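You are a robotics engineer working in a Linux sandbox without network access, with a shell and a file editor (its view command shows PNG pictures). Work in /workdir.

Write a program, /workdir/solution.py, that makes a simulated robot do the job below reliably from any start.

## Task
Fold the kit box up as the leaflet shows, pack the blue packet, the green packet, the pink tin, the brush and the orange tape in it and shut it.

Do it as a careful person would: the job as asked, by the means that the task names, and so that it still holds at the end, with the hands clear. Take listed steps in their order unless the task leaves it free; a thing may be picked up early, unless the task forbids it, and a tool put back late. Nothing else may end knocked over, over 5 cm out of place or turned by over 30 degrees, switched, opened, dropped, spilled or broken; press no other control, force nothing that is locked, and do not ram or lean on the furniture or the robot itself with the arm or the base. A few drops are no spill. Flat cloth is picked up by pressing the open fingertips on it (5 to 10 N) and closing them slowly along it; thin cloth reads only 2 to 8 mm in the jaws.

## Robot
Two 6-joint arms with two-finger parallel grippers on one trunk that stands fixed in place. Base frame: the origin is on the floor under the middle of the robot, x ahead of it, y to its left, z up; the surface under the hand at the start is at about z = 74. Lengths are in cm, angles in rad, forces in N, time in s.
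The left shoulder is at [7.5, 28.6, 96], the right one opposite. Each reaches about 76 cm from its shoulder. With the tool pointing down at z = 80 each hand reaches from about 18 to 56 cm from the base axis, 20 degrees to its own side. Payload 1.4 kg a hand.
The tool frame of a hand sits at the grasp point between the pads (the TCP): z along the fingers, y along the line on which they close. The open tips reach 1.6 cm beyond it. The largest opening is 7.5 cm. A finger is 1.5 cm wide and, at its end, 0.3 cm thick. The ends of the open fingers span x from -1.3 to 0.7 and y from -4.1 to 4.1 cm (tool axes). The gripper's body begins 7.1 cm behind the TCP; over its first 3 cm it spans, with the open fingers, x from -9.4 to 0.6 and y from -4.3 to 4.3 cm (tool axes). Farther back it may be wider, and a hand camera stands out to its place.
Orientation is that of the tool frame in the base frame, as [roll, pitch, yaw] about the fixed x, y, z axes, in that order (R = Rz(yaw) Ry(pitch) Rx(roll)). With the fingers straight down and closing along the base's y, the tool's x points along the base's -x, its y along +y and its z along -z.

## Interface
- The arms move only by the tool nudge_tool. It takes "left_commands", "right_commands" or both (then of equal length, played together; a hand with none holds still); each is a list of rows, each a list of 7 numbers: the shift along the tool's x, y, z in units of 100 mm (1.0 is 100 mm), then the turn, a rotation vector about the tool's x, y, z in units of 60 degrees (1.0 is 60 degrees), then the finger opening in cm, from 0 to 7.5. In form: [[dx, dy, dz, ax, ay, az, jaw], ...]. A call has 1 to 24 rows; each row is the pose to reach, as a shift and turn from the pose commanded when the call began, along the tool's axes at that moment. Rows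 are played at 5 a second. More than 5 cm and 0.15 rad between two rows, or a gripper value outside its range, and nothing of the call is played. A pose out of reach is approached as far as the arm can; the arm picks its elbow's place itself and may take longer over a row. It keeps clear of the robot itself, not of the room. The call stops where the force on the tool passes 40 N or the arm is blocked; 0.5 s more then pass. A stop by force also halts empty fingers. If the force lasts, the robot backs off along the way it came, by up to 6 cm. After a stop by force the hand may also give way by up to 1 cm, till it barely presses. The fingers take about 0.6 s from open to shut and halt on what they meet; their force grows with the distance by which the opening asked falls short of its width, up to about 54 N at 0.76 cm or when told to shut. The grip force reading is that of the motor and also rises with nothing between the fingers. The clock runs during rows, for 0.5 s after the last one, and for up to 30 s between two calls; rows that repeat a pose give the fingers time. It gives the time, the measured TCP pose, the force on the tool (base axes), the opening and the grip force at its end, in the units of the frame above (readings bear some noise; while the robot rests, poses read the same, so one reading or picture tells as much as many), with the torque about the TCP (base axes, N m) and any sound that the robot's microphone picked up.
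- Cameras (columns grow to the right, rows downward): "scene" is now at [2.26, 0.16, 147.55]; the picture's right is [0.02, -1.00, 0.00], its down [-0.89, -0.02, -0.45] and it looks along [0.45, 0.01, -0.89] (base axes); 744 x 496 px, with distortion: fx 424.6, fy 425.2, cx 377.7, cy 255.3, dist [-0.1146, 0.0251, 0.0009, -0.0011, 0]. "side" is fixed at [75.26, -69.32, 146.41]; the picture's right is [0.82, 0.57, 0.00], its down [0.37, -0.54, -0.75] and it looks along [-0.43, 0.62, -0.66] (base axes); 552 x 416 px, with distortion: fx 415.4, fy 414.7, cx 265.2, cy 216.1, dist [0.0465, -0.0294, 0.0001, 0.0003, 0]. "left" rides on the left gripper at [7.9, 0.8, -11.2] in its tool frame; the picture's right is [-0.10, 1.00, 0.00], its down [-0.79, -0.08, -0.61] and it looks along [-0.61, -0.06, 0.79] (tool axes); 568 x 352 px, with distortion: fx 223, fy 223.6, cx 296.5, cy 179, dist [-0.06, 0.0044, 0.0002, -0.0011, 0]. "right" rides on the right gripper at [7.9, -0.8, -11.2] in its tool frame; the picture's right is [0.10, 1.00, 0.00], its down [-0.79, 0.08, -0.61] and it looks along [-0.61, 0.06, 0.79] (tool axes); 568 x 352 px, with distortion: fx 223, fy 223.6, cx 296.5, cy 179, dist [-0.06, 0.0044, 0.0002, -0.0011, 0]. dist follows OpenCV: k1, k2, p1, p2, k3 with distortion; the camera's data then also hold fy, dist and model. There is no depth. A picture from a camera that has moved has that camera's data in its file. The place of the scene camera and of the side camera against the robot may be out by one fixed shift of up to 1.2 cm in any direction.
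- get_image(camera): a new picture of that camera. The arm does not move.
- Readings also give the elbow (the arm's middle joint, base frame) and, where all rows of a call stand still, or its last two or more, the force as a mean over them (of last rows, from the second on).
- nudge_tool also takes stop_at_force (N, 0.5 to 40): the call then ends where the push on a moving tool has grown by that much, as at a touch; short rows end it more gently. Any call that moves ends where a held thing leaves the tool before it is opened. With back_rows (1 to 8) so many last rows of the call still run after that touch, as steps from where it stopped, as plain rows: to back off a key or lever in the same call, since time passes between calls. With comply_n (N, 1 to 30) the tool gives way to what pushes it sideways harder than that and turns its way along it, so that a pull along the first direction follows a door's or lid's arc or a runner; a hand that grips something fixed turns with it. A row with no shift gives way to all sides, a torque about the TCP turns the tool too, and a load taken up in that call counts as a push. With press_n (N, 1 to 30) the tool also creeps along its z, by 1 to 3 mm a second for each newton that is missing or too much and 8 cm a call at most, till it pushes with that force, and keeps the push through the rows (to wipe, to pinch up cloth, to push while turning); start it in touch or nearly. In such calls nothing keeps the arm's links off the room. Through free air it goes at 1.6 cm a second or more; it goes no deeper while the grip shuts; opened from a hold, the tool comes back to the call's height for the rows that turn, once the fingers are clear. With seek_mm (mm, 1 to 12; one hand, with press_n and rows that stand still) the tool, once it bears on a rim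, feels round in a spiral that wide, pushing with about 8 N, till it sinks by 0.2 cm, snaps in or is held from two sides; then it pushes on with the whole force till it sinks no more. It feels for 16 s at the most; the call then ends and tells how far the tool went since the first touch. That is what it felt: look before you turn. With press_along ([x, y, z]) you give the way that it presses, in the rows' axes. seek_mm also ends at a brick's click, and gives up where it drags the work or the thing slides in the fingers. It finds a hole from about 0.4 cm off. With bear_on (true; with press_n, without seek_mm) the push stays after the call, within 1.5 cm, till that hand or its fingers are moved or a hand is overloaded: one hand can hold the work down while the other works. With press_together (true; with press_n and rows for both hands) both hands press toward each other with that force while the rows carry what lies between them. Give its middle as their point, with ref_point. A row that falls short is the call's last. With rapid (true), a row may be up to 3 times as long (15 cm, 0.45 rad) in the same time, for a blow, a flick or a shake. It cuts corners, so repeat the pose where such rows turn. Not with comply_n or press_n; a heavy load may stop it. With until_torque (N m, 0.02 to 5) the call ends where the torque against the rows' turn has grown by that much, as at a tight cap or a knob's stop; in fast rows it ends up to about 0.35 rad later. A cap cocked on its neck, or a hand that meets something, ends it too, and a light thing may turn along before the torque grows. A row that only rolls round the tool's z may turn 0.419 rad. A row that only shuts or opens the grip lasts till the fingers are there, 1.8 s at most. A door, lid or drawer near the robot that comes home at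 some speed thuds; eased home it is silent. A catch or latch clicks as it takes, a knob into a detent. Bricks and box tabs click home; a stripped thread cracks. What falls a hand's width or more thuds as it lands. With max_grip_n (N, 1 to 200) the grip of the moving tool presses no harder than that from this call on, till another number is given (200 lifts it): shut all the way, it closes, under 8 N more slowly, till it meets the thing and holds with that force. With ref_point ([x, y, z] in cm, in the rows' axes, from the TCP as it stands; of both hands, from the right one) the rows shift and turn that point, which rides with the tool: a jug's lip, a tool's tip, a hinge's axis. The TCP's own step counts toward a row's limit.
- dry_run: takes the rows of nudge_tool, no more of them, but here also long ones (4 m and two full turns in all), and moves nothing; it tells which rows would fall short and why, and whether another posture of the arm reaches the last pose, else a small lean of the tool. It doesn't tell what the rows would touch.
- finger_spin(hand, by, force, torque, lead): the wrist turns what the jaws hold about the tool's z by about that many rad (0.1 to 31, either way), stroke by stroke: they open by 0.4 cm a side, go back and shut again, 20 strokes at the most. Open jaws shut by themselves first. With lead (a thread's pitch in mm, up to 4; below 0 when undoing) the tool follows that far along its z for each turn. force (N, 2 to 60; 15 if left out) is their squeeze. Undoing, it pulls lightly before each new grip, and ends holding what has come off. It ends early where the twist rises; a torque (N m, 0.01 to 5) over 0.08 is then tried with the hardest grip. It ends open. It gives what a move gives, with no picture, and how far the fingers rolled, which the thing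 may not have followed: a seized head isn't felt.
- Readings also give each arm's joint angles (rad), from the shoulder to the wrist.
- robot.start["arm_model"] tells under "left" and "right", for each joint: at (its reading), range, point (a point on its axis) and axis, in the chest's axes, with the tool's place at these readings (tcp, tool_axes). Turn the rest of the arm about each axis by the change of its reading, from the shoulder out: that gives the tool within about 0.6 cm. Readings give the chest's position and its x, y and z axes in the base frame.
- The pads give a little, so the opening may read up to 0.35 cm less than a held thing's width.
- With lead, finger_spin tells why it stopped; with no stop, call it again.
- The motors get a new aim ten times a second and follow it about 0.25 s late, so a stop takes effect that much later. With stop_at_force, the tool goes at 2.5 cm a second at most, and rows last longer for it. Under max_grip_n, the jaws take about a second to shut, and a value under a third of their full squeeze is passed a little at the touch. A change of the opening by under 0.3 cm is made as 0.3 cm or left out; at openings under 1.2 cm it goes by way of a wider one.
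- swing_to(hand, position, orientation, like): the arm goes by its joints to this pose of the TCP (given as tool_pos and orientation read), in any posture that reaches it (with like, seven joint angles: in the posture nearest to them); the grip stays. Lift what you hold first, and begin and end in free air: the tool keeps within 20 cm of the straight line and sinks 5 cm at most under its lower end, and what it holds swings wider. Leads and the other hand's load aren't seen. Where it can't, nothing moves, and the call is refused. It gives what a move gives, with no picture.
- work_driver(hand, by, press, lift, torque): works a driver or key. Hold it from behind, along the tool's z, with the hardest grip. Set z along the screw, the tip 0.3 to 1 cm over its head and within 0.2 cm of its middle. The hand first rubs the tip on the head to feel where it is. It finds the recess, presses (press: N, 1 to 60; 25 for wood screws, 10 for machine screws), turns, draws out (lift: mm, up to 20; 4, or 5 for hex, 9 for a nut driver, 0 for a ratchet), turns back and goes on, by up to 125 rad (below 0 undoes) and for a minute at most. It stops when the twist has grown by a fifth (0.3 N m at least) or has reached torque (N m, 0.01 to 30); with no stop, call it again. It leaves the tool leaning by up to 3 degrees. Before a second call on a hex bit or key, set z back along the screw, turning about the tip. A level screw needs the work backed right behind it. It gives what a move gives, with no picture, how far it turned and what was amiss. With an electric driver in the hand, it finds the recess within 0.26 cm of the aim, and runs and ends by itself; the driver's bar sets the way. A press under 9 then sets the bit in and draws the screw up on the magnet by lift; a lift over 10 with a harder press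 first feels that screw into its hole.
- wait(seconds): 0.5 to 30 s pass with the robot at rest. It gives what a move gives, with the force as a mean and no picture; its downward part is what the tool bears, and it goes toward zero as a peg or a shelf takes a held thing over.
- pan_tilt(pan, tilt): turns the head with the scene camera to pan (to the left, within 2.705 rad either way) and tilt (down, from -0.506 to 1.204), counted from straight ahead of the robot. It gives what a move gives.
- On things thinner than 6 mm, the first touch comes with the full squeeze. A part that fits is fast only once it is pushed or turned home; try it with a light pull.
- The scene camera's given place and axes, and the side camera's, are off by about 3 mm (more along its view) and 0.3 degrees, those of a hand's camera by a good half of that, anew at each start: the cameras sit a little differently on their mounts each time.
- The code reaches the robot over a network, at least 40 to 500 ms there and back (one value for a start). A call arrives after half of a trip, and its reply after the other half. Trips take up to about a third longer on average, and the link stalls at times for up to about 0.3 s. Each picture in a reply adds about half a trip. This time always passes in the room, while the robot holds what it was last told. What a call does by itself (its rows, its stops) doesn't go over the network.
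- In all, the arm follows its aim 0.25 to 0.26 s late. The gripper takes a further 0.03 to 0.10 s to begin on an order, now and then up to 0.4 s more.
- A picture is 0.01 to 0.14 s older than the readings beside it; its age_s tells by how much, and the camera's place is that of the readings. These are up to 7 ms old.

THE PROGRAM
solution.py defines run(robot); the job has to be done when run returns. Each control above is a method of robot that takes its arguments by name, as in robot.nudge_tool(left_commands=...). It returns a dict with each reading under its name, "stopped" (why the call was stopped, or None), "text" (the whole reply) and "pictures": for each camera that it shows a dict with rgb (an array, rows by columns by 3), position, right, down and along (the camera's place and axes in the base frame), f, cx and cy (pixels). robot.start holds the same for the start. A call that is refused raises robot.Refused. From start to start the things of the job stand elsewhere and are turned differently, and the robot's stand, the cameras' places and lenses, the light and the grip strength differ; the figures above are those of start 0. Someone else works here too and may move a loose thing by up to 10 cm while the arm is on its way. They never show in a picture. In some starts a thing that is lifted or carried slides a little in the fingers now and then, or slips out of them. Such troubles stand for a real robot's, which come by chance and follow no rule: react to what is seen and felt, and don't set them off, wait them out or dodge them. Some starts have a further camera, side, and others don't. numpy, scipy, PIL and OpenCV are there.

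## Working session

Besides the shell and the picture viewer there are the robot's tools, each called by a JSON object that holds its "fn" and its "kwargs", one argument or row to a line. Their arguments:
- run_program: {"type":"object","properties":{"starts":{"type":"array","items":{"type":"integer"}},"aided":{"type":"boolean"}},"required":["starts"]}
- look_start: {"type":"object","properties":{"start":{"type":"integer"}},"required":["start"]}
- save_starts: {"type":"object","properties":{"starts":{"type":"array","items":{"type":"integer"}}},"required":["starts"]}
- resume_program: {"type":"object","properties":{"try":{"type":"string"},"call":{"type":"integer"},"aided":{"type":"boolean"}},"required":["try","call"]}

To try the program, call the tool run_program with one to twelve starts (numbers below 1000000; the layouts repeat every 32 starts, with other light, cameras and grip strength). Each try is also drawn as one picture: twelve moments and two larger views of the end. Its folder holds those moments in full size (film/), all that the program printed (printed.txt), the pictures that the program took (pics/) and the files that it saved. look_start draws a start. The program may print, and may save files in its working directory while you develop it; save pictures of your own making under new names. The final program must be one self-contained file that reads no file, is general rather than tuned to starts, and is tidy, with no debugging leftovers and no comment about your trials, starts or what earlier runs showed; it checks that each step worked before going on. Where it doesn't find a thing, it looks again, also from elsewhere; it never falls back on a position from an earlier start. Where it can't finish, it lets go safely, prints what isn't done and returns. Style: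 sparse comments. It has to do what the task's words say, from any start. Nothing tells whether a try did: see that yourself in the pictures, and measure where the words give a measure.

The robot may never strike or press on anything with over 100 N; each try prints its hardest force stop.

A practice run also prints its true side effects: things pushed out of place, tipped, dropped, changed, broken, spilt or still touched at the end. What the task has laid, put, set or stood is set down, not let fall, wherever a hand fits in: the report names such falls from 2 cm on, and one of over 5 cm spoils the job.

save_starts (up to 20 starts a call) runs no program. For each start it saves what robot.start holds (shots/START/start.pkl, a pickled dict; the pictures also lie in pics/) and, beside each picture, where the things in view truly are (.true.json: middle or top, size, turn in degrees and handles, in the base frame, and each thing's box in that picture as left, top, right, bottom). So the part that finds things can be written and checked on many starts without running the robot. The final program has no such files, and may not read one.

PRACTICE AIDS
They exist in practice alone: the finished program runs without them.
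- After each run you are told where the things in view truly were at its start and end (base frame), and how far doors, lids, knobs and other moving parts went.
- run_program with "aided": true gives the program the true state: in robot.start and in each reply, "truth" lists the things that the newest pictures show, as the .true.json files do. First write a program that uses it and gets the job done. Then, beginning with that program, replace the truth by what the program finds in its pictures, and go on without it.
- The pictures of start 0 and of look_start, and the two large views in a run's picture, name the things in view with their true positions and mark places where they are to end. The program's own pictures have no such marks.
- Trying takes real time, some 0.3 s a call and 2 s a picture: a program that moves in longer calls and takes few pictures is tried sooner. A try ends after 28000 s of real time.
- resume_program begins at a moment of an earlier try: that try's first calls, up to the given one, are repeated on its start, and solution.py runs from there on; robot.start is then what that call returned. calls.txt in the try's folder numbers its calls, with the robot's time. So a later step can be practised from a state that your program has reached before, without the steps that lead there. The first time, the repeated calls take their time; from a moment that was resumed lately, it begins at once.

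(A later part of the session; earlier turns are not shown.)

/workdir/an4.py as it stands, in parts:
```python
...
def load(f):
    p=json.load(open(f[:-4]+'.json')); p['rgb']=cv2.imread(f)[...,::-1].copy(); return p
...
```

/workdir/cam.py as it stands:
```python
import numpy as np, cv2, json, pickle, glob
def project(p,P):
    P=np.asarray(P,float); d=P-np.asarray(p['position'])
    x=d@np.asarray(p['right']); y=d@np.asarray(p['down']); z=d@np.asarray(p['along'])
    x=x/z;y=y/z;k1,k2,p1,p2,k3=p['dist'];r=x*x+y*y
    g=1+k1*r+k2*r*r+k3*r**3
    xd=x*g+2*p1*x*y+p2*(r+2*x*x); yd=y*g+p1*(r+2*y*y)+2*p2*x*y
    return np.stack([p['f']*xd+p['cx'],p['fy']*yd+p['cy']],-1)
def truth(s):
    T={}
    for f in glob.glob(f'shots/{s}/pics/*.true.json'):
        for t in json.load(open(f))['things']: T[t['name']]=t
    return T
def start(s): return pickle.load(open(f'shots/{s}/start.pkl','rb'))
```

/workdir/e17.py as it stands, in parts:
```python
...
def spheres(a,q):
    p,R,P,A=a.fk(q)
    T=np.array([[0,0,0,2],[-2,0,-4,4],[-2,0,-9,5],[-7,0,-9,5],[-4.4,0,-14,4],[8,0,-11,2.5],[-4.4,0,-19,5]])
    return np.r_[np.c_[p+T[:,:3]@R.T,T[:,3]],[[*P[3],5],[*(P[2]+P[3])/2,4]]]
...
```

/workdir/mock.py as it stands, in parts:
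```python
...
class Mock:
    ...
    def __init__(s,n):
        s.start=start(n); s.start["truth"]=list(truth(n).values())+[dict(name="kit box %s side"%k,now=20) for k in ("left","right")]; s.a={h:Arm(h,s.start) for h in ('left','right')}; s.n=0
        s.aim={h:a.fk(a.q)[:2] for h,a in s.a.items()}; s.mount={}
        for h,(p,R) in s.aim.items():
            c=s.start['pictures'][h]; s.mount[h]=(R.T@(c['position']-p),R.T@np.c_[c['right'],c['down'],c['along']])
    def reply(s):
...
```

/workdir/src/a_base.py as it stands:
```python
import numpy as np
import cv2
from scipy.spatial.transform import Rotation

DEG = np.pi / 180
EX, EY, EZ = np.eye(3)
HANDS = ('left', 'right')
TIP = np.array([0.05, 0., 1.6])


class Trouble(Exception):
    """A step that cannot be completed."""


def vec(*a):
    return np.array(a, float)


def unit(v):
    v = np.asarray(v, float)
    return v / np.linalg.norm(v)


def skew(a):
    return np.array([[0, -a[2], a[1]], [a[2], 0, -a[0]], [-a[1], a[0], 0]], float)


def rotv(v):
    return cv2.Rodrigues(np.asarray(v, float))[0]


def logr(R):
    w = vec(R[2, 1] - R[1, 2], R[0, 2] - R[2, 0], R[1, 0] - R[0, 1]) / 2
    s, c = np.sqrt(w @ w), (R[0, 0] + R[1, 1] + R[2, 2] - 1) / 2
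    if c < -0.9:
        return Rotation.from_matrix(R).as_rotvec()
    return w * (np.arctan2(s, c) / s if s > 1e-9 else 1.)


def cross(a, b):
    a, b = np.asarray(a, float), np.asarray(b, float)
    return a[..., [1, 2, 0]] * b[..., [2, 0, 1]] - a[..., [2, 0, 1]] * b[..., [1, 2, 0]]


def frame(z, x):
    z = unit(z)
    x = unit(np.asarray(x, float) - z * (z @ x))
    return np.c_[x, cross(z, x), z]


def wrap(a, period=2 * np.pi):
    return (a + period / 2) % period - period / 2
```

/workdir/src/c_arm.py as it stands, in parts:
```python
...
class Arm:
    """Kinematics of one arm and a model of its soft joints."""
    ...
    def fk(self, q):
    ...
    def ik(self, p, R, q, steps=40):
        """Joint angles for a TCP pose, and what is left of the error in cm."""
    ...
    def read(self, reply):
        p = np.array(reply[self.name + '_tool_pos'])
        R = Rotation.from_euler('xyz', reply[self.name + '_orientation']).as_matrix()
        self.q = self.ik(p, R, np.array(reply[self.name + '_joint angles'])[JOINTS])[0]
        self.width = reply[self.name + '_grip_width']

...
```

```bash
cd /workdir; ls runs/028_start11; cat > an5.py <<'E'
import pickle,re,collections,glob
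o,o2=pickle.load(open(glob.glob('runs/028_start11/**/probe.pkl',recursive=True)[0],'rb'))
for O in (o,o2):
    C=collections.Counter()
    for s in O:
        m=re.findall(r'\(row (\d+): ([^;]*);',s['t'])
        C[(min([int(k) for k,_ in m])<=2,tuple(sorted({r for _,r in m}))) if m else 'ok']+=1
    print(C)
for s in o[:4]+o2[:3]: print(re.sub(r'row [\d, ]+\(','(',s['t'])[:330])
E
python3 an5.py
```

```text
calls.txt
film
film.png
pics
printed.txt
probe.pkl
solution.py
Counter({'ok': 458, (True, ('joint 6 at its end (1 is at the shoulder)',)): 97, (True, ("the arm would meet the robot's body",)): 63, (False, ('the arm would meet the other arm',)): 26, (True, ('the arm would meet the other arm',)): 13, (True, ('joint 6 at its end (1 is at the shoulder)', "the arm would meet the robot's body")): 11, (True, ('joint 4 at its end (1 is at the shoulder)',)): 10, (True, ('joint 6 at its end (1 is at the shoulder)', 'the arm would meet the other arm')): 9, (True, ('the arm would meet the other arm', "the arm would meet the robot's body")): 6, (True, ('joint 4 at its end (1 is at the shoulder)', 'joint 6 at its end (1 is at the shoulder)')): 3, (True, ('joint 4, 6 at its end (1 is at the shoulder)',)): 2, (False, ("the arm can't take that pose from this posture",)): 1, (True, ("the arm can't take that pose from this posture",)): 1})
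Counter({(False, ("the arm would meet the robot's body",)): 142, 'ok': 26, (True, ('joint 6 at its end (1 is at the shoulder)',)): 17, (True, ('joint 4 at its end (1 is at the shoulder)',)): 8, (False, ('joint 6 at its end (1 is at the shoulder)',)): 4, (True, ("the arm would meet the robot's body",)): 2, (False, ('joint 4 at its end (1 is at the shoulder)',)): 1})
every row is in reach
every row is in reach
every row is in reach
right hand would fall short: (row 1: joint 4, 6 at its end (1 is at the shoulder); short by 1.1 cm and 0.227 rad; another posture of the arm reaches the last pose)
right hand would fall short: (row 13: joint 4 at its end (1 is at the shoulder); short by 0.8 cm and 0.0 rad; no clear posture reaches the last pose from here)
right hand would fall short: (row 20: the arm would meet the robot's body; short by 0.4 cm and 0.0 rad; no clear posture reaches the last pose from here)
right hand would fall short: (row 1: joint 6 at its end (1 is at the shoulder); short by 0.8 cm and 0.175 rad; no clear posture reaches the last pose from here; it does with the tool turned by [-0.035, 0.262, 0.035] rad about the base axes)
```

```bash
cd /workdir; cat > an5.py <<'E'
import pickle,re,collections,glob
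from cam import start
exec(open('src/a_base.py').read()+open('src/c_arm.py').read()+open('e17.py').read())
o,o2=pickle.load(open('runs/028_start11/probe.pkl','rb'))
st=start(11); L,Rt=Arm('left',st),Arm('right',st)
def dist(ql,qr):
    S1,S2=spheres(L,ql),spheres(Rt,qr); d=(np.linalg.norm(S1[:,None,:3]-S2[:,:3],axis=2)-S1[:,None,3]-S2[:,3]); return d.min().round(1),np.unravel_index(d.argmin(),d.shape)
q0={a:a.ik(vec(34,26*a.side,98),frame(-EZ,-EX),a.q)[0] for a in (L,Rt)}
n=0
for s in o:
    m=re.findall(r'(left|right) hand would fall short[^(]*\(row (\d+): ([^;]*);',s['t'])
    if m and min(int(k[1]) for k in m)>2:
        k=min(int(k[1]) for k in m)-2
    elif not m and n<8: k=21; n+=1
    else: continue
    ql=L.ik(s['c']+s['d']*s['ss'][k]/2,*s['l'])[0]; qr=Rt.ik(s['c']-s['d']*s['ss'][k]/2,*s['r'])[0]
    print(k,[(a[0][0],a[1]) for a in m],round(s['ss'][k],1),dist(ql,qr)[0],dist(ql,q0[Rt])[0],dist(q0[L],qr)[0])
E
python3 an5.py
```

```text
21 [] 14.4 -4.3 27.9 15.4
21 [] 21.4 -3.8 20.4 20.1
21 [] 3.4 -2.2 22.6 22.6
21 [] 6.4 -3.9 25.5 16.6
21 [] 13.4 -4.4 26.4 14.2
21 [] 10.4 -4.1 23.4 12.0
21 [] 13.4 -5.2 15.4 29.3
21 [] 8.4 -2.3 14.5 29.2
16 [('l', '18')] 10.4 -1.7 25.4 19.0
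18 [('r', '20')] 5.2 -2.8 26.4 21.3
7 [('l', '9')] 22.8 3.3 15.6 30.5
17 [('r', '19')] 18.8 -2.4 25.7 17.7
9 [('l', '11')] 2.6 -4.1 22.9 25.5
14 [('l', '16')] 17.6 -1.0 36.4 10.2
16 [('l', '18')] -1.6 -3.9 9.6 37.2
18 [('r', '20')] 10.2 -2.4 29.0 11.2
5 [('r', '7')] 27.0 3.9 33.1 19.6
13 [('r', '15')] 13.2 -0.0 14.3 31.4
8 [('r', '10')] 17.2 2.7 21.6 18.8
13 [('r', '15')] 7.2 -0.7 20.2 22.6
18 [('l', '20')] 9.2 -2.4 19.0 25.1
18 [('l', '20')] 16.2 -2.2 16.2 24.4
20 [('l', '22')] 3.0 -4.1 15.0 16.8
12 [('r', '14')] 19.8 0.5 16.2 29.7
12 [('l', '14')] 25.8 -0.1 29.2 18.1
15 [('l', '17')] 7.0 -1.4 33.2 16.4
7 [('l', '9')] 23.8 2.3 32.2 15.0
6 [('l', '8')] 23.4 3.0 23.1 14.6
14 [('l', '16')] 23.6 -0.7 32.3 15.9
7 [('l', '9')] 19.8 2.1 30.3 14.2
19 [('l', '21')] 7.6 -3.7 24.3 12.3
4 [('l', '6')] 20.6 3.2 20.3 25.1
16 [('l', '18')] 20.4 -1.9 28.2 19.7
8 [('r', '10')] 22.2 2.8 25.3 16.6
21 [('r', '23')] 6.4 -4.5 9.5 34.4
```

```bash
cd /workdir; cat >> an5.py <<'E'
    if m and n<20:
        n+=1; h=m[0][0]; a,q=(L,ql) if h=='left' else (Rt,qr); p,R,P,A=a.fk(q)
        print('    ',h,p.round(0),R[:,2].round(1),R[:,0].round(1),P[3].round(0),P[2].round(0),re.sub(r'\(1 is.*?\)','',s['t'])[-190:-60])
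E
python3 an5.py | grep "^   "
```

```text
     left [34.  9. 77.] [ 0.  -0.1 -1. ] [ 0.6  0.8 -0.1] [ 31.   9. 101.] [ 17.  20. 119.] left hand would fall short: row 18 (row 18: the arm would meet the other arm; short by 0.3 cm an
     right [38.  5. 78.] [ 0.   0.5 -0.9] [-1.   0.1  0. ] [40. -5. 99.] [ 23. -17. 114.] right hand would fall short: row 20 (row 20: the arm would meet the other arm; short by 0.4 cm an
     left [39.  8. 78.] [ 0.   0.4 -0.9] [0.8 0.5 0.2] [36. -1. 99.] [ 21.  14. 113.] left hand would fall short: row 9 (row 9: the arm would meet the other arm; short by 0.3 cm an
     right [ 41. -11.  80.] [ 0.3 -0.4 -0.9] [-0.7 -0.7  0.1] [ 39.  -1. 101.] [ 22. -16. 114.] right hand would fall short: row 19 (row 19: the arm would meet the other arm; short by 0.4 cm an
     left [48.  9. 78.] [ 0.4  0.1 -0.9] [-0.8  0.5 -0.3] [ 44.   6. 102.] [ 25.  18. 113.] left hand would fall short: row 11 (row 11: the arm would meet the other arm; short by 0.3 cm an
     left [28. 19. 78.] [-0.4 -0.2 -0.9] [-0.7  0.7  0.2] [41. 20. 98.] [ 24.  25. 116.] left hand would fall short: row 16 (row 16: the arm would meet the other arm; short by 0.4 cm an
     left [ 47. -11.  78.] [ 0.3  0.  -1. ] [-0.6 -0.8 -0.2] [ 44.  -7. 102.] [ 26.  10. 100.]  that pose from this posture; short by 0.5 cm and 0.0 rad; no clear posture reaches the last pose from here; it does with the tool
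     right [41.  4. 76.] [ 0.6 -0.1 -0.8] [-0.7 -0.6 -0.4] [32.  6. 99.] [ 20. -11. 112.] right hand would fall short: row 20 (row 20: the arm would meet the other arm; short by 0.4 cm an
     right [39. -3. 77.] [ 0.7  0.1 -0.7] [ 0.  -1.  -0.2] [25. -4. 96.] [ 17. -16. 117.] right hand would fall short: row 7 (row 7: the arm would meet the other arm; short by 0.4 cm an
     right [ 42. -11.  79.] [ 0.2  0.2 -1. ] [-1.  -0.1 -0.2] [ 42. -15. 103.] [ 23. -23. 117.] right hand would fall short: row 15 (row 15: the arm would meet the other arm; short by 0.4 cm an
     right [33.  3. 79.] [-0.1  0.4 -0.9] [-0.6  0.6  0.4] [37. -7. 99.] [ 22. -19. 116.] right hand would fall short: row 10 (row 10: the arm would meet the other arm; short by 0.3 cm an
     right [35. -5. 78.] [ 0.2  0.  -1. ] [-0.6  0.8 -0.1] [ 33.  -9. 102.] [ 18. -21. 119.] right hand would fall short: row 15 (row 15: the arm would meet the other arm; short by 0.4 cm an
```

```bash
cd /workdir; cat > an5.py <<'E'
import pickle,re,collections,glob
from cam import start
exec(open('src/a_base.py').read()+open('src/c_arm.py').read())
o,o2=pickle.load(open('runs/028_start11/probe.pkl','rb'))
st=start(11); L,Rt=Arm('left',st),Arm('right',st)
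N='tip tip fin fin bodyx bodyx body- body- mot mot2 cam rod j5 j5b j4 fa1 fa2 fa3 elb'.split()
def spheres(a,q,j):
    p,R,P,A=a.fk(q); j=j/2
    T=np.array([[0,j,.5,1],[0,-j,.5,1],[-2,j+.3,-4,2],[-2,-j-.3,-4,2],[-1.5,2.3,-8.6,2.3],[-1.5,-2.3,-8.6,2.3],[-7.2,2.3,-8.6,2.3],[-7.2,-2.3,-8.6,2.3],[-4.36,0,-12,3.2],[-4.36,0,-16.7,3.2],[7.9,0,-11.2,2],[3,0,-12,1]])
    return np.r_[np.c_[p+T[:,:3]@R.T,T[:,3]],[[*P[4],3.5],[*(P[4]+2*A[4]*-1),3.5],[*P[3],4]]+[[*(P[3]+(P[2]-P[3])*t),4] for t in (.25,.5,.75,1)]]
def dist(ql,qr,j):
    S1,S2=spheres(L,ql,j),spheres(Rt,qr,j); d=(np.linalg.norm(S1[:,None,:3]-S2[:,:3],axis=2)-S1[:,None,3]-S2[:,3]); i,k=np.unravel_index(d.argmin(),d.shape); return round(d.min(),1),N[i],N[k]
H=[];K=[]
for s in o:
    m=re.findall(r'(left|right) hand would fall short[^(]*\(row (\d+): ([^;]*);',s['t'])
    if m and min(int(k[1]) for k in m)>2: k=min(int(k[1]) for k in m)-2
    elif not m: k=21
    else: continue
    ql=L.ik(s['c']+s['d']*s['ss'][k]/2,*s['l'])[0]; qr=Rt.ik(s['c']-s['d']*s['ss'][k]/2,*s['r'])[0]
    (H if m else K).append(dist(ql,qr,s['jaw']))
print([tuple(map(str,h)) for h in sorted(H)]); K.sort(); print([tuple(map(str,h)) for h in K[:25]]); print(np.percentile([k[0] for k in K],[10,50,90]))
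E
python3 an5.py
```

```text
[('-2.7', 'body-', 'bodyx'), ('-2.2', 'body-', 'bodyx'), ('-2.1', 'body-', 'bodyx'), ('-2.0', 'bodyx', 'body-'), ('-1.7', 'fin', 'fin'), ('-1.3', 'fin', 'fin'), ('-1.1', 'cam', 'mot'), ('-1.0', 'bodyx', 'body-'), ('-1.0', 'cam', 'j5b'), ('-0.6', 'body-', 'fin'), ('-0.5', 'bodyx', 'cam'), ('-0.3', 'j5', 'j5b'), ('-0.1', 'body-', 'bodyx'), ('-0.1', 'j5', 'j5b'), ('0.7', 'body-', 'body-'), ('0.7', 'j5b', 'j5b'), ('0.8', 'body-', 'body-'), ('1.0', 'cam', 'j5b'), ('1.1', 'mot2', 'j5b'), ('1.6', 'j5', 'j5b'), ('1.6', 'j5', 'j5b'), ('1.7', 'j5', 'j5b'), ('2.0', 'j5', 'j5b'), ('2.6', 'body-', 'mot2'), ('2.6', 'j5', 'j5b'), ('2.8', 'j5', 'bodyx'), ('3.0', 'j5', 'j4')]
[('-5.8', 'j5', 'j5b'), ('-5.7', 'fa1', 'j5b'), ('-5.7', 'mot', 'j5b'), ('-5.7', 'mot2', 'j5b'), ('-5.5', 'j5', 'j5'), ('-5.3', 'j5b', 'j5b'), ('-5.1', 'j5', 'j5'), ('-5.1', 'mot2', 'j5b'), ('-4.6', 'j4', 'fa1'), ('-4.6', 'j5', 'j5b'), ('-4.5', 'j5', 'mot2'), ('-4.4', 'j5', 'j5'), ('-4.4', 'mot2', 'j5b'), ('-4.3', 'body-', 'body-'), ('-4.3', 'j4', 'j5b'), ('-4.3', 'j5', 'j5'), ('-4.3', 'j5', 'j5b'), ('-4.3', 'mot2', 'j5b'), ('-4.2', 'j5', 'j5'), ('-4.2', 'mot2', 'j5b'), ('-4.1', 'j5', 'j4'), ('-4.1', 'j5', 'j5'), ('-4.1', 'j5', 'j5'), ('-4.1', 'j5', 'mot2'), ('-4.1', 'j5b', 'j5')]
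[-3.4 -1.9 -0.6]
```

```bash
cd /workdir; cat >> an5.py <<'E'
q0={a:a.ik(vec(34,26*a.side,98),frame(-EZ,-EX),a.q)[0] for a in (L,Rt)}
print('---')
for s in o:
    m=re.findall(r'(left|right) hand would fall short[^(]*\(row (\d+): (the arm would meet the other arm);',s['t'])
    if not(m and min(int(k[1]) for k in m)>2): continue
    k=int(m[0][1])-2
    Q=lambda k:(L.ik(s['c']+s['d']*s['ss'][k]/2,*s['l'])[0],Rt.ik(s['c']-s['d']*s['ss'][k]/2,*s['r'])[0])
    i=0 if m[0][0]=='left' else 1; me=Q(k)[i]
    alt=[Q(k)[1-i],Q(0)[1-i],Q(21)[1-i],(Rt,L)[i].ik(vec(36,24*(-1,1)[i],88),*s['rl'[i]])[0],q0[(Rt,L)[i]]]
    print(m[0][0],k,[float(dist(*((me,q) if i==0 else (q,me)),s['jaw'])[0]) for q in alt],s['t'].count('\n'))
E
python3 an5.py | sed -n '/---/,$p'
```

```text
---
left 16 [-0.1, 3.3, -1.5, 21.1, 23.1] 0
left 17 [-1.6, 2.4, -2.1, 4.2, 12.1] 1
right 18 [-1.3, 3.0, -1.9, 12.9, 19.0] 0
left 11 [-2.2, 0.4, -3.5, 23.4, 27.0] 1
left 7 [1.7, 3.7, -1.8, 11.3, 14.6] 0
right 17 [0.7, 4.2, -0.1, 11.6, 16.6] 0
left 9 [-2.7, -0.8, -3.4, 24.1, 23.4] 0
left 14 [0.8, 4.8, -1.1, 29.2, 35.9] 0
right 18 [-1.0, 1.7, -1.7, 1.8, 6.6] 0
right 5 [2.6, 4.2, -2.0, 5.7, 15.3] 0
right 13 [-0.6, 2.7, -1.8, 24.1, 31.1] 0
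right 8 [0.7, 3.1, -3.1, 10.6, 17.0] 0
right 13 [-0.1, 3.3, -2.1, 17.2, 20.6] 0
left 18 [-0.5, 3.1, -1.1, 13.8, 17.1] 0
left 18 [-1.1, 2.6, -1.9, 9.3, 14.7] 0
left 20 [-2.1, -1.2, -2.1, 6.4, 12.9] 0
right 12 [2.6, 5.8, 0.5, 25.4, 28.5] 0
left 12 [-0.3, 3.0, -2.5, 21.3, 27.7] 0
left 17 [-0.0, 4.8, -1.0, 28.7, 27.6] 1
left 15 [-1.7, 1.7, -1.6, 28.8, 31.7] 0
right 12 [-0.1, 3.5, -2.7, 25.2, 31.0] 1
left 7 [1.6, 3.7, -2.1, 30.8, 33.6] 0
left 6 [2.8, 4.4, -0.4, 18.9, 24.7] 0
left 14 [2.0, 6.3, -0.0, 24.6, 33.7] 0
left 7 [1.1, 2.4, 0.1, 22.1, 31.8] 0
left 19 [-2.0, 3.6, -2.6, 15.8, 26.2] 0
left 4 [1.0, 1.8, -0.4, 10.4, 21.6] 0
left 16 [1.6, 6.4, 0.2, 19.6, 28.3] 0
left 20 [-1.9, 1.9, -1.8, 10.2, 24.6] 1
left 18 [-0.3, 3.6, -0.7, 29.9, 32.8] 1
right 8 [3.0, 4.6, 0.4, 10.4, 19.1] 0
right 21 [-2.2, 3.8, -2.2, 24.7, 36.9] 0
```

```bash
cd /workdir; cat > an6.py <<'E'
exec(open('an5.py').read().split("H=[];K=[]")[0])
def plate(S):
    d=np.c_[S[:,0]-16,np.abs(S[:,1])-41,np.maximum(S[:,2]-90,ZB-S[:,2])]
    e=np.linalg.norm(np.maximum(d,0),axis=1)+np.minimum(d.max(1),0)-S[:,3]; e[-2:]=99; return round(e.min(),1),N[e.argmin()]
for ZB in (70,84,87):
  H=collections.defaultdict(list);K=[]
  for s in o2:
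    m=re.findall(r'\(row (\d+): ([^;]*);',s['t'])
    if m and (int(m[0][0])<=2 or 'body' not in m[0][1]): continue
    k=int(m[0][0])-2 if m else 21
    q=Rt.ik(s['c']+s['d']*s['ss'][k],*s['r'])[0]; d,n=plate(spheres(Rt,q,0))
    if m: H[n].append(d)
    else: K.append(d)
  print(ZB,{n:(len(v),np.percentile(v,[0,50,90,100]).round(1).tolist()) for n,v in H.items()},min(K))
E
python3 an6.py
```

```text
70 {'cam': (83, [-5.1, -1.2, 0.4, 1.2]), 'bodyx': (23, [-2.3, -0.8, -0.2, 0.2]), 'body-': (17, [-2.6, -1.7, -0.0, 0.3]), 'mot2': (8, [-3.3, -1.6, -1.1, -0.9]), 'tip': (10, [-0.5, -0.4, 0.3, 2.8]), 'fin': (1, [-0.8, -0.8, -0.8, -0.8])} -5.0
84 {'cam': (80, [-4.9, -1.0, 1.0, 3.2]), 'bodyx': (30, [-2.3, -0.6, 0.3, 1.9]), 'body-': (17, [-2.6, -1.7, 0.1, 0.3]), 'mot2': (11, [-3.3, -1.5, 1.0, 1.2]), 'tip': (2, [0.5, 1.6, 2.6, 2.8]), 'fin': (2, [-0.8, 0.4, 1.4, 1.6])} -4.9
87 {'cam': (78, [-3.5, -1.0, 2.7, 4.8]), 'bodyx': (31, [-2.3, -0.6, 0.6, 3.9]), 'j4': (2, [1.3, 2.6, 3.6, 3.9]), 'body-': (16, [-2.6, -1.8, 0.5, 0.8]), 'mot2': (13, [-3.3, -1.3, 3.0, 5.4]), 'fin': (2, [-0.8, 1.1, 2.6, 3.0])} -3.0
```

```bash
cd /workdir; cat cam.py; cat > an7.py <<'E'
import numpy as np,cv2
from cam import *
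T=[]
k=2.0
for s in range(32):
    st=start(s); p=st['pictures']['scene']; t=truth(s)
    X,Y=np.meshgrid(np.arange(95,5,-1/k),np.arange(72,-62,-1/k),indexing='ij')
    m=project(p,np.dstack([X,Y,74.2+0*X])).astype(np.float32); im=cv2.remap(p['rgb'],m[...,0],m[...,1],1)[...,::-1].copy()
    px=lambda x,y:(int((72-y)*k),int((95-x)*k))
    P=np.array([(-15.2,-14.7),(-9.6,-20),(9.6,-20),(15.2,-14.7),(14,29.5),(8,36),(-8,36),(-14,29.5)])+[42,-3]
    cv2.polylines(im,[np.array([px(*q) for q in P])],True,(0,255,255),1)
    for n,v in t.items():
        if not n.startswith('kit'): cv2.circle(im,px(*v['centre'][:2]),7,(255,0,255),1)
    cv2.putText(im,str(s),(3,14),0,.5,(0,255,255),1); T.append(im)
T.append(T[0]*0);T.append(T[0]*0);T.append(T[0]*0);T.append(T[0]*0)
cv2.imwrite('v/a.png',np.vstack([np.hstack(T[i:i+6]) for i in range(0,36,6)]))
E
python3 an7.py
```

```text
import numpy as np, cv2, json, pickle, glob
def project(p,P):
    P=np.asarray(P,float); d=P-np.asarray(p['position'])
    x=d@np.asarray(p['right']); y=d@np.asarray(p['down']); z=d@np.asarray(p['along'])
    x=x/z;y=y/z;k1,k2,p1,p2,k3=p['dist'];r=x*x+y*y
    g=1+k1*r+k2*r*r+k3*r**3
    xd=x*g+2*p1*x*y+p2*(r+2*x*x); yd=y*g+p1*(r+2*y*y)+2*p2*x*y
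    return np.stack([p['f']*xd+p['cx'],p['fy']*yd+p['cy']],-1)
def truth(s):
    T={}
    for f in glob.glob(f'shots/{s}/pics/*.true.json'):
        for t in json.load(open(f))['things']: T[t['name']]=t
    return T
def start(s): return pickle.load(open(f'shots/{s}/start.pkl','rb'))
```

View /workdir/v/a.png

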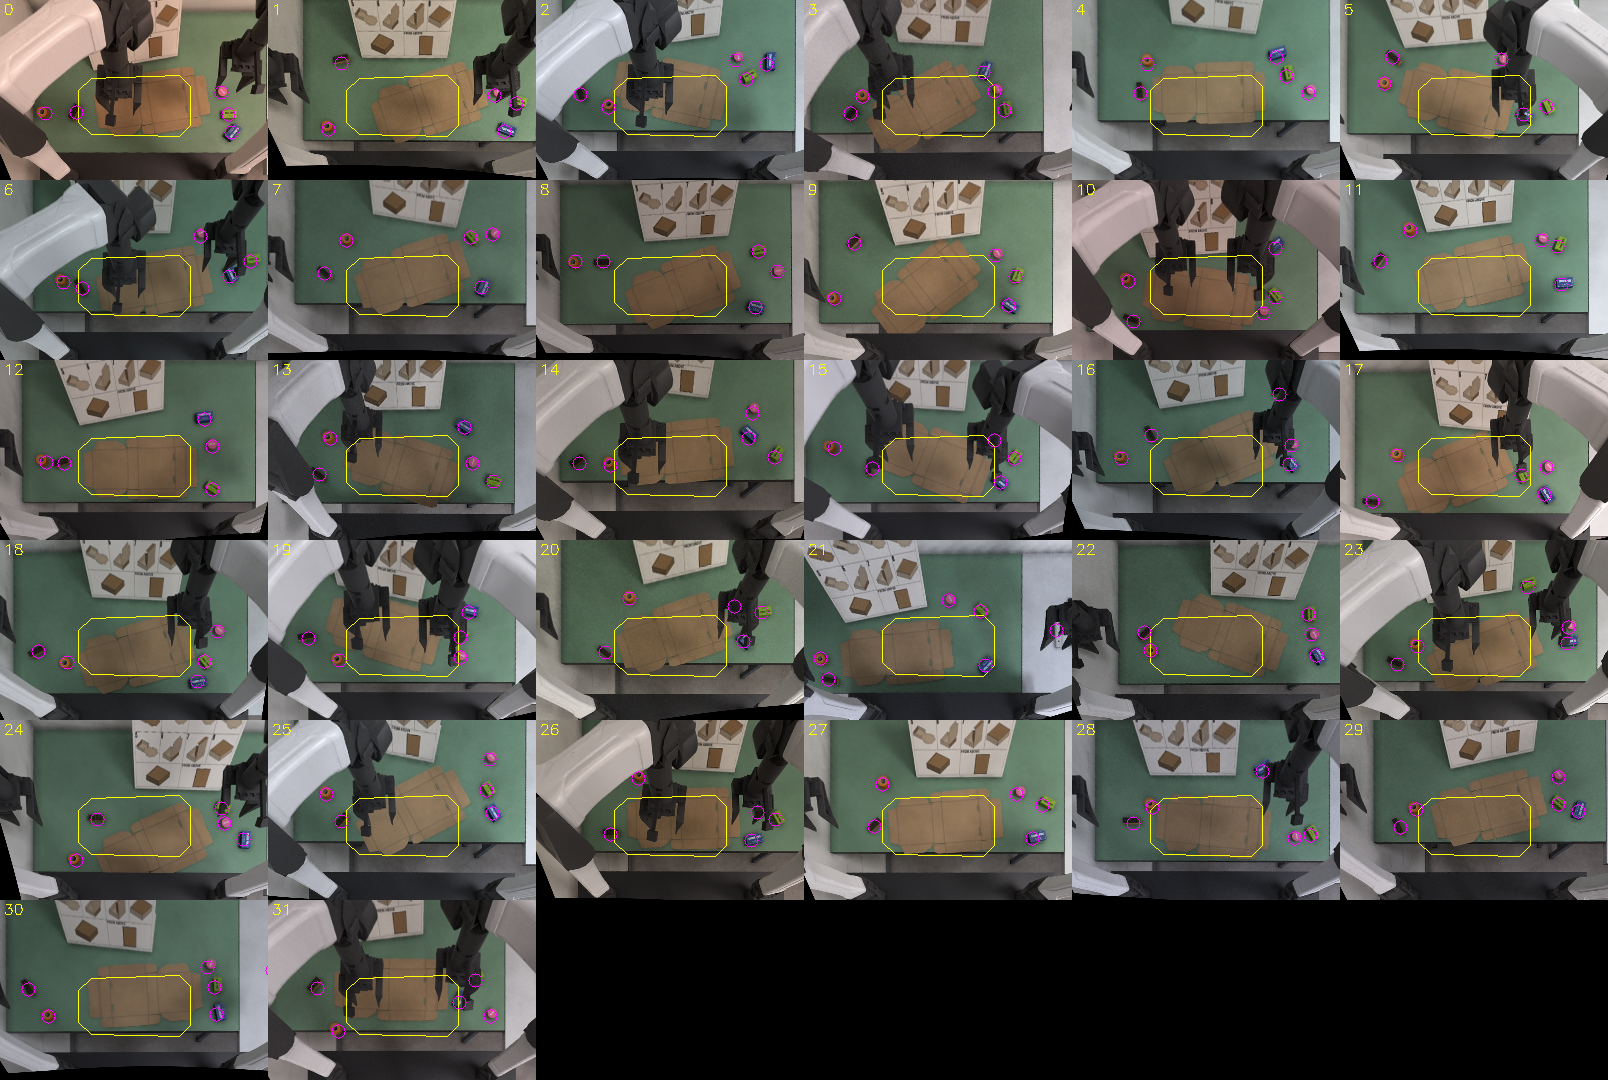

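```bash
cd /workdir; for r in runs/01[0-8]_*; do echo "== $r"; grep -v "^cal\|every\|Trace\|File\|^  *~\|^  *\^" $r/printed.txt | grep "side" | cut -c1-150 | sed "s/'//g" | head -12; done
```

```text
== runs/010_start11
z0.3 r [-14.7   -3.37   0.43] e [ 0.6  -0.37  0.13] F [4.8 0.9 1.5] w 3.94 {lside: 1.0}
z0.5 r [-14.57  -3.45   0.72] e [ 0.73 -0.45  0.22] F [4.7 1.1 1.4] w 3.94 {lside: 4.0}
== runs/011_start11
  ! [stops so far: 1, stopped in row 24 (left hand): the arm was blocked (hand on something outside); the commanded pose is now the measured one]
== runs/011_start27
r3 r [-8.78  0.05  0.19] e [-0.23  0.05 -0.26] F [  0.4  -0.4 -12.9] w 5.98 {lside: 4.0}
r6 r [-8.77  0.04  0.21] e [-0.22  0.04 -0.24] F [  0.3  -0.3 -12.1] w 5.94 {lside: 7.4}
r10 r [-8.81  0.03  0.21] e [-0.26  0.03 -0.24] F [  0.7  -0.6 -13.2] w 5.9 {lside: 12.0}
r15 r [-8.44  0.11  0.01] e [ 0.11  0.11 -0.44] F [ -0.2  -0.  -12.3] w 3.89 {lside: 2.9}
r22 r [-7.85  0.26 -0.52] e [ 0.7   0.26 -0.97] F [-0.5  0.1 -9.9] w 0.54 {lside: 2.9}
r30 r [-8.    0.3  -0.97] e [ 0.55  0.3  -1.42] F [ 0.2  0.1 -8.9] w 0.0 {lside: 2.9}
r40 r [-8.23  0.25 -1.16] e [-1.99 -1.2  -0.33] F [11.   7.3 14.1] w 0.0 {lside: 2.9}
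open r [-11.23   0.16   0.8 ] e [-4.99 -1.29  1.64] F [16.2  6.9  7.5] w 7.38 {lside: 2.9}
off r [-10.96   0.31   0.46] e [-13.6   -6.77  -8.37] F [53.3 30.1 96.5] w 7.38 {lside: 2.9}
{lside: 2.9}
== runs/012_start27
roll r [-8.85  1.72  1.11] e [0. 0. 0.] F [-0.3 -0.2 -1.5] w 4.46 {lside: 14.2}
9 13 -5 {lside: 14.2}
off r [-14.35  -0.26   9.31] e [-0.29 -0.26  1.07] F [-2.9 -1.  -9.3] w 7.45 {lside: 14.2}
{lside: 14.2}
land r [-12.93  -0.89   0.23] e [-0.97 -0.89  0.21] F [  1.1   0.5 -16.7] w 7.13 {lside: 14.2}
pinch r [-13.03  -0.94   0.15] e [-1.07 -0.93  0.13] F [  1.1   0.6 -16.1] w 4.72 {lside: 13.7}
roll r [-11.11  -0.11   1.19] e [-0. -0.  0.] F [ 0.3  0.1 -0.1] w 4.46 {lside: 47.6}
13 15 -5 {lside: 47.6}
off r [-11.14   0.03   1.55] e [ 2.24 -0.5  -6.23] F [-12.6  -4.9 -21.4] w 7.45 {lside: 20.5}
{lside: 20.5}
u-12 r [-12.17  -0.13   2.89] e [-0.17 -0.13 -0.12] F [-0.   0.1  0.7] w 0.0 {lside: 18.7}
back r [-15.04  -0.14   2.78] e [-0.04 -0.14 -0.22] F [-1.   0.2  2.6] w 0.0 {lside: 18.7}
== runs/013_start27
roll r [-11.76   0.07   1.3 ] e [-0.03  0.07 -0.08] F [  0.8  -0.3 -12.3] w 5.94 {lside: 27.0}
open r [-12.41   0.08   1.64] e [-0.68  0.08  0.25] F [ 0.9 -0.5 -4.2] w 7.49 {lside: 7.0}
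off r [-13.12   0.05   7.2 ] e [-0.12  0.05  0.2 ] F [ 0.2 -0.2 -0.5] w 7.49 {lside: 7.0}
 l [1.88 3.79 0.66] e [-0.12 -0.21  0.36] F [  0.7   0.4 -12.2] w 0.0 {lside: 7.0}
under r [-17.18   0.08   2.9 ] e [-2.88  0.08  2.45] F [ 33.3  -0.8 -32.4] w 0.0 {lside: 7.0}
a40 r [-16.13  -0.29   5.79] e [-2.48 -0.29  3.28] F [ 37.2  -0.3 -31.2] w 0.0 {lside: 7.0}
back r [-17.11  -0.8    3.92] e [-1.61 -0.8   3.32] F [ 26.3   1.2 -26.2] w 0.0 {lside: 7.0}
a60 r [-13.63  -0.15   7.54] e [-0.99 -0.15  3.98] F [ 24.9   1.4 -21.5] w 0.0 {lside: 7.0}
back r [-16.26  -0.66   3.85] e [-1.94 -0.66  3.05] F [ 26.1   0.8 -25.5] w 0.0 {lside: 7.0}
a75 r [-12.77  -0.38   8.07] e [-1.1  -0.38  3.98] F [ 25.9   1.2 -22.3] w 0.0 {lside: 7.0}
back r [-15.89  -0.62   4.91] e [-1.88 -0.62  3.05] F [ 24.7   1.  -23.9] w 0.0 {lside: 7.0}
a90 r [-11.82  -0.53   8.02] e [-1.22 -0.53  3.67] F [ 24.    1.2 -20.7] w 0.0 {lside: 7.0}
== runs/014_start12
  ! [stopped in row 23 (right hand): the arm was blocked (hand on something outside); the commanded pose is now the measured one]
roll r [ 8.96 -5.71  0.18] e [ 0. -0. -0.] F [ 1.8  0.7 -1.6] w 0.0 {rside: 5.1}
open r [11.09 -5.38  2.97] e [2.14 0.33 2.8 ] F [ 3.7  1.9 -9.8] w 7.43 {rside: 5.1}
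off r [ 6.09 -5.04  7.16] e [-0.53 -0.04 -0.38] F [ 3.3  1.  -2.6] w 7.51 {rside: 5.2}
 l [-5.75  3.43  0.79] e [-0.75 -0.57  0.49] F [ 0.4  3.6 -9.4] w 0.0 {rside: 5.2}
behind r [15.02 -4.99  0.65] e [-0.48  0.01 -0.85] F [-0.4 -0.7  1.9] w 0.0 {rside: 5.2}
a r [11.47 -5.05  2.62] e [-0.33 -0.05 -0.88] F [-0.8 -0.8  2.3] w 0.0 {rside: 5.2}
back r [14.27 -5.08  2.14] e [-0.73 -0.08 -0.86] F [ 0.3 -0.3  1.5] w 0.0 {rside: 5.2}
u10.5 r [10.17 -5.06  2.74] e [-0.33 -0.05 -0.76] F [-0.2 -0.3  0.8] w 0.0 {rside: 5.2}
back r [14.19 -5.17  2.14] e [-0.81 -0.17 -0.86] F [ 0.3 -0.1  1.2] w 0.0 {rside: 5.2}
u9.3 r [ 8.95 -5.03  2.67] e [-0.35 -0.03 -0.83] F [-0.6 -0.7  2. ] w 0.0 {rside: 5.2}
back r [14.2  -5.12  2.16] e [-0.8  -0.12 -0.84] F [ 0.2 -0.3  1.6] w 0.0 {rside: 5.2}
== runs/015_start12
roll10 r [ 8.81 -5.21  0.18] e [-0.15 -0.21 -0.16] F [ -3.1   0.1 -15.2] w 6.3 {rside: 15.4}
roll20 r [ 7.22 -5.3  -0.39] e [-1.69 -0.3  -0.75] F [ -1.9  -0.2 -13.7] w 2.03 {rside: 0.8}
open r [ 9.71 -5.3   0.52] e [ 0.8  -0.3   0.16] F [-2.2 -0.2  0.3] w 7.49 {rside: 0.8}
off r [ 8.91 -5.06  9.16] e [-0.06 -0.06 -0.13] F [0.1 0.1 0.1] w 7.51 {rside: 0.8}
land r [ 8.94 -5.22  0.12] e [-0.03 -0.22 -0.17] F [  0.2   0.3 -16.4] w 6.95 {rside: 0.8}
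pinch r [ 8.89 -5.06  0.07] e [-0.09 -0.06 -0.22] F [ -4.1  -0.3 -15.9] w 6.35 {rside: 0.8}
roll10 r [ 8.63 -5.18  0.03] e [-0.33 -0.18 -0.3 ] F [ -4.   -0.1 -16.2] w 6.26 {rside: 16.6}
roll20 r [ 7.78 -5.22 -0.29] e [-1.13 -0.22 -0.65] F [ -3.3  -0.1 -16.7] w 3.65 {rside: 8.1}
open r [ 9.62 -5.24  0.47] e [ 0.71 -0.24  0.11] F [-2.2 -0.4  0.5] w 7.43 {rside: 8.1}
off r [ 8.8  -5.    8.97] e [-0.17  0.   -0.31] F [-0.2 -0.3  1.3] w 7.45 {rside: 8.1}
land r [ 8.94 -5.19  0.11] e [-0.03 -0.19 -0.18] F [  0.4  -0.  -14.8] w 6.89 {rside: 8.1}
pinch r [ 9.   -5.09  0.12] e [ 0.03 -0.09 -0.17] F [ -4.3  -0.2 -16.8] w 6.26 {rside: 8.2}
== runs/016_start12
== runs/017_start12
== runs/018_start12
```

```bash
cd /workdir; cat > src/b_reach.py <<'E'

# ---------------------------------------------------------------- reach and clearance

LOW, HIGH = vec(-2.58, -1.54, .3, -1.54, .03, -2.06), vec(3.02, 2.06, 3.05, 1.54, 3.11, 2.06)
TOOL_BALLS = np.array([[-1.5, 2.3, -8.6, 2.3], [-1.5, -2.3, -8.6, 2.3], [-7.2, 2.3, -8.6, 2.3], [-7.2, -2.3, -8.6, 2.3],
                       [-4.4, 0, -12, 3.2], [7.9, 0, -11.2, 2.2], [3, 0, -12, 1], [-4.4, 0, -16.7, 4.5], [-1.5, 0, -3.5, 2.]])


def posture(side, p, R):
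    """Nominal joint angles, spare reach (cm) and covering balls for arrays of TCP poses."""
    z, x = R[..., 2], R[..., 0]
    w = p - 4.36 * x - 16.65 * z
    turn = np.arctan2(w[..., 1] - 30 * side, w[..., 0] - 6)
    out = np.stack([np.cos(turn), np.sin(turn), 0 * turn], -1)
    n = cross(EZ, out)
    pitch = np.arctan2((z * out).sum(-1), z[..., 2]) % (2 * np.pi)
    link = np.sin(pitch)[..., None] * out + np.cos(pitch)[..., None] * EZ
    wrist, shoulder = w - 7.39 * link, vec(6, 30 * side, 96) + 2 * out
    a, b = ((wrist - shoulder) * out).sum(-1), wrist[..., 2] - 96
    d = np.hypot(a, b)
    bend = np.arccos(np.clip((d * d - 26.4 ** 2 - 25.22 ** 2) / (2 * 26.4 * 25.22), -1, 1))
    lift = np.arctan2(a, b) - np.arctan2(25.22 * np.sin(bend), 26.4 + 25.22 * np.cos(bend))
    inward = cross(n, link)
    q = np.stack([turn, lift, bend + .242, pitch - lift - bend - .242, np.pi / 2 - np.arcsin((z * n).sum(-1)),
                  np.arctan2((cross(inward, x) * z).sum(-1), (inward * x).sum(-1))], -1)
    spare = np.minimum(51.3 - d, 20 * np.minimum(q - LOW, HIGH - q).min(-1))
    elbow = shoulder + 26.4 * (np.sin(lift)[..., None] * out + np.cos(lift)[..., None] * EZ)
    centres = np.concatenate([p[..., None, :] + TOOL_BALLS[:, :3] @ np.swapaxes(R, -1, -2),
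                              np.stack([w + 2.5 * inward * -1] + [wrist + (elbow - wrist) * t for t in (0, .25, .5)], -2)], -2)
    return q, spare, centres


RADII = np.r_[TOOL_BALLS[:, 3], 4.5, 4.5, 4, 4]


def plate_gap(centres):
    return (np.hypot(np.maximum(centres[..., 0] - 16, 0), np.maximum(centres[..., 2] - 90, 0)) - RADII).min(-1)


def arm_gap(a, b):
    return (np.linalg.norm(a[..., :, None, :] - b[..., None, :, :], axis=-1) - RADII[:, None] - RADII).min((-1, -2))
E
cat > an8.py <<'E'
from cam import start
exec(open('src/a_base.py').read()+open('src/b_reach.py').read()+open('src/c_arm.py').read())
np.set_printoptions(precision=2,suppress=True)
st=start(11); rng=np.random.default_rng(0)
for h in HANDS:
    a=Arm(h,st)
    for _ in range(3):
        q=a.q+rng.normal(0,.3,6); p,R,P,A=a.fk(q); Q,s,c=posture(a.side,p,R); print(Q-q,s.round(1),c[-3]-P[3],P[4]-c[7],R.T@A[4])
E
python3 an8.py
```

```text
[ 1.01 -0.    0.   -0.    0.32  0.84] 3.2 [-0.04  0.01  0.02] [ 3.39  1.86 -0.8 ] [-0.91  0.41  0.  ]
[ 0.3  -0.    0.   -0.    0.37  1.04] 9.3 [-0.04  0.02 -0.  ] [3.75 0.56 1.11] [-0.87  0.49  0.  ]
[ 2.48 -0.    0.   -0.    0.32  1.25] 7.0 [-0.04 -0.02 -0.01] [1.04 3.   2.35] [-0.81  0.59  0.  ]
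[-0. -0.  0. -0.  0. -0.] -6.6 [-0.04 -0.01  0.02] [ 2.67 -1.43 -2.54] [ 0.88  0.48 -0.  ]
[-0. -0.  0. -0. -0. -0.] 7.1 [-0.04 -0.01 -0.01] [ 3.33 -1.2   1.74] [ 0.86  0.52 -0.  ]
[-0. -0.  0. -0.  0. -0.] -1.7 [-0.04  0.01  0.01] [ 2.38 -3.14 -0.26] [ 0.88  0.48 -0.  ]
```

```bash
cd /workdir; python3 - <<'E'
s=open('src/b_reach.py').read()
s=s.replace("w + 2.5 * inward * -1","w - 5 * inward").replace("[-4.4, 0, -16.7, 4.5]","[-4.4, 0, -16.7, 3.6]").replace("4.5, 4.5, 4, 4]","4.2, 4.5, 4, 4]")
s=s.replace("""    q = np.stack([turn, lift, bend + .242, pitch - lift - bend - .242, np.pi / 2 - np.arcsin((z * n).sum(-1)),
                  np.arctan2((cross(inward, x) * z).sum(-1), (inward * x).sum(-1))], -1)""","""    q = np.stack([-side * turn, lift, bend + .242, pitch - lift - bend - .242, np.pi / 2 + side * np.arcsin((z * n).sum(-1)),
                  -side * np.arctan2((cross(inward, x) * z).sum(-1), (inward * x).sum(-1))], -1)""")
open('src/b_reach.py','w').write(s)
E
cat >> an8.py <<'E'
import pickle,re
o,o2=pickle.load(open('runs/028_start11/probe.pkl','rb')); H=[]
for s in o:
    m=re.findall(r'(left|right) hand would fall short[^(]*\(row (\d+): (the arm would meet the other arm);',s['t'])
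    if not(m and min(int(k[1]) for k in m)>2): continue
    k=int(m[0][1])-2; H.append(arm_gap(posture(1,s['c']+s['d']*s['ss'][k]/2,s['l'][0])[2],posture(-1,s['c']-s['d']*s['ss'][k]/2,s['r'][0])[2]))
print(np.sort(H).round(1)); H=[]
for s in o2:
    m=re.findall(r'\(row (\d+): ([^;]*);',s['t'])
    if not m or int(m[0][0])<=2 or 'body' not in m[0][1]: continue
    H.append(plate_gap(posture(-1,s['c']+s['d']*s['ss'][int(m[0][0])-2],s['r'][0])[2]))
print(np.percentile(H,[0,10,50,90,100]))
E
python3 an8.py | cut -c1-200
```

```text
[-0. -0.  0. -0.  0. -0.] 3.2 [-0.04  0.01  0.02] [ 3.39  1.86 -0.8 ] [-0.91  0.41  0.  ]
[-0. -0.  0. -0. -0. -0.] 9.3 [-0.04  0.02 -0.  ] [3.75 0.56 1.11] [-0.87  0.49  0.  ]
[-0. -0.  0. -0. -0. -0.] 7.0 [-0.04 -0.02 -0.01] [1.04 3.   2.35] [-0.81  0.59  0.  ]
[-0. -0.  0. -0.  0. -0.] -6.6 [-0.04 -0.01  0.02] [ 2.67 -1.43 -2.54] [ 0.88  0.48 -0.  ]
[-0. -0.  0. -0. -0. -0.] 7.1 [-0.04 -0.01 -0.01] [ 3.33 -1.2   1.74] [ 0.86  0.52 -0.  ]
[-0. -0.  0. -0.  0. -0.] -1.7 [-0.04  0.01  0.01] [ 2.38 -3.14 -0.26] [ 0.88  0.48 -0.  ]
[-2.8 -2.7 -2.3 -2.2 -2.2 -2.1 -2.  -1.3 -1.2 -1.1 -0.9 -0.8 -0.8 -0.7
 -0.6 -0.3 -0.1 -0.  -0.   0.1  0.2  0.6  0.7  0.7  0.8  0.8  0.8  0.9
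  1.   1.   1.1  1.3]
[-3.6  -2.2  -1.16  0.26  2.87]
```

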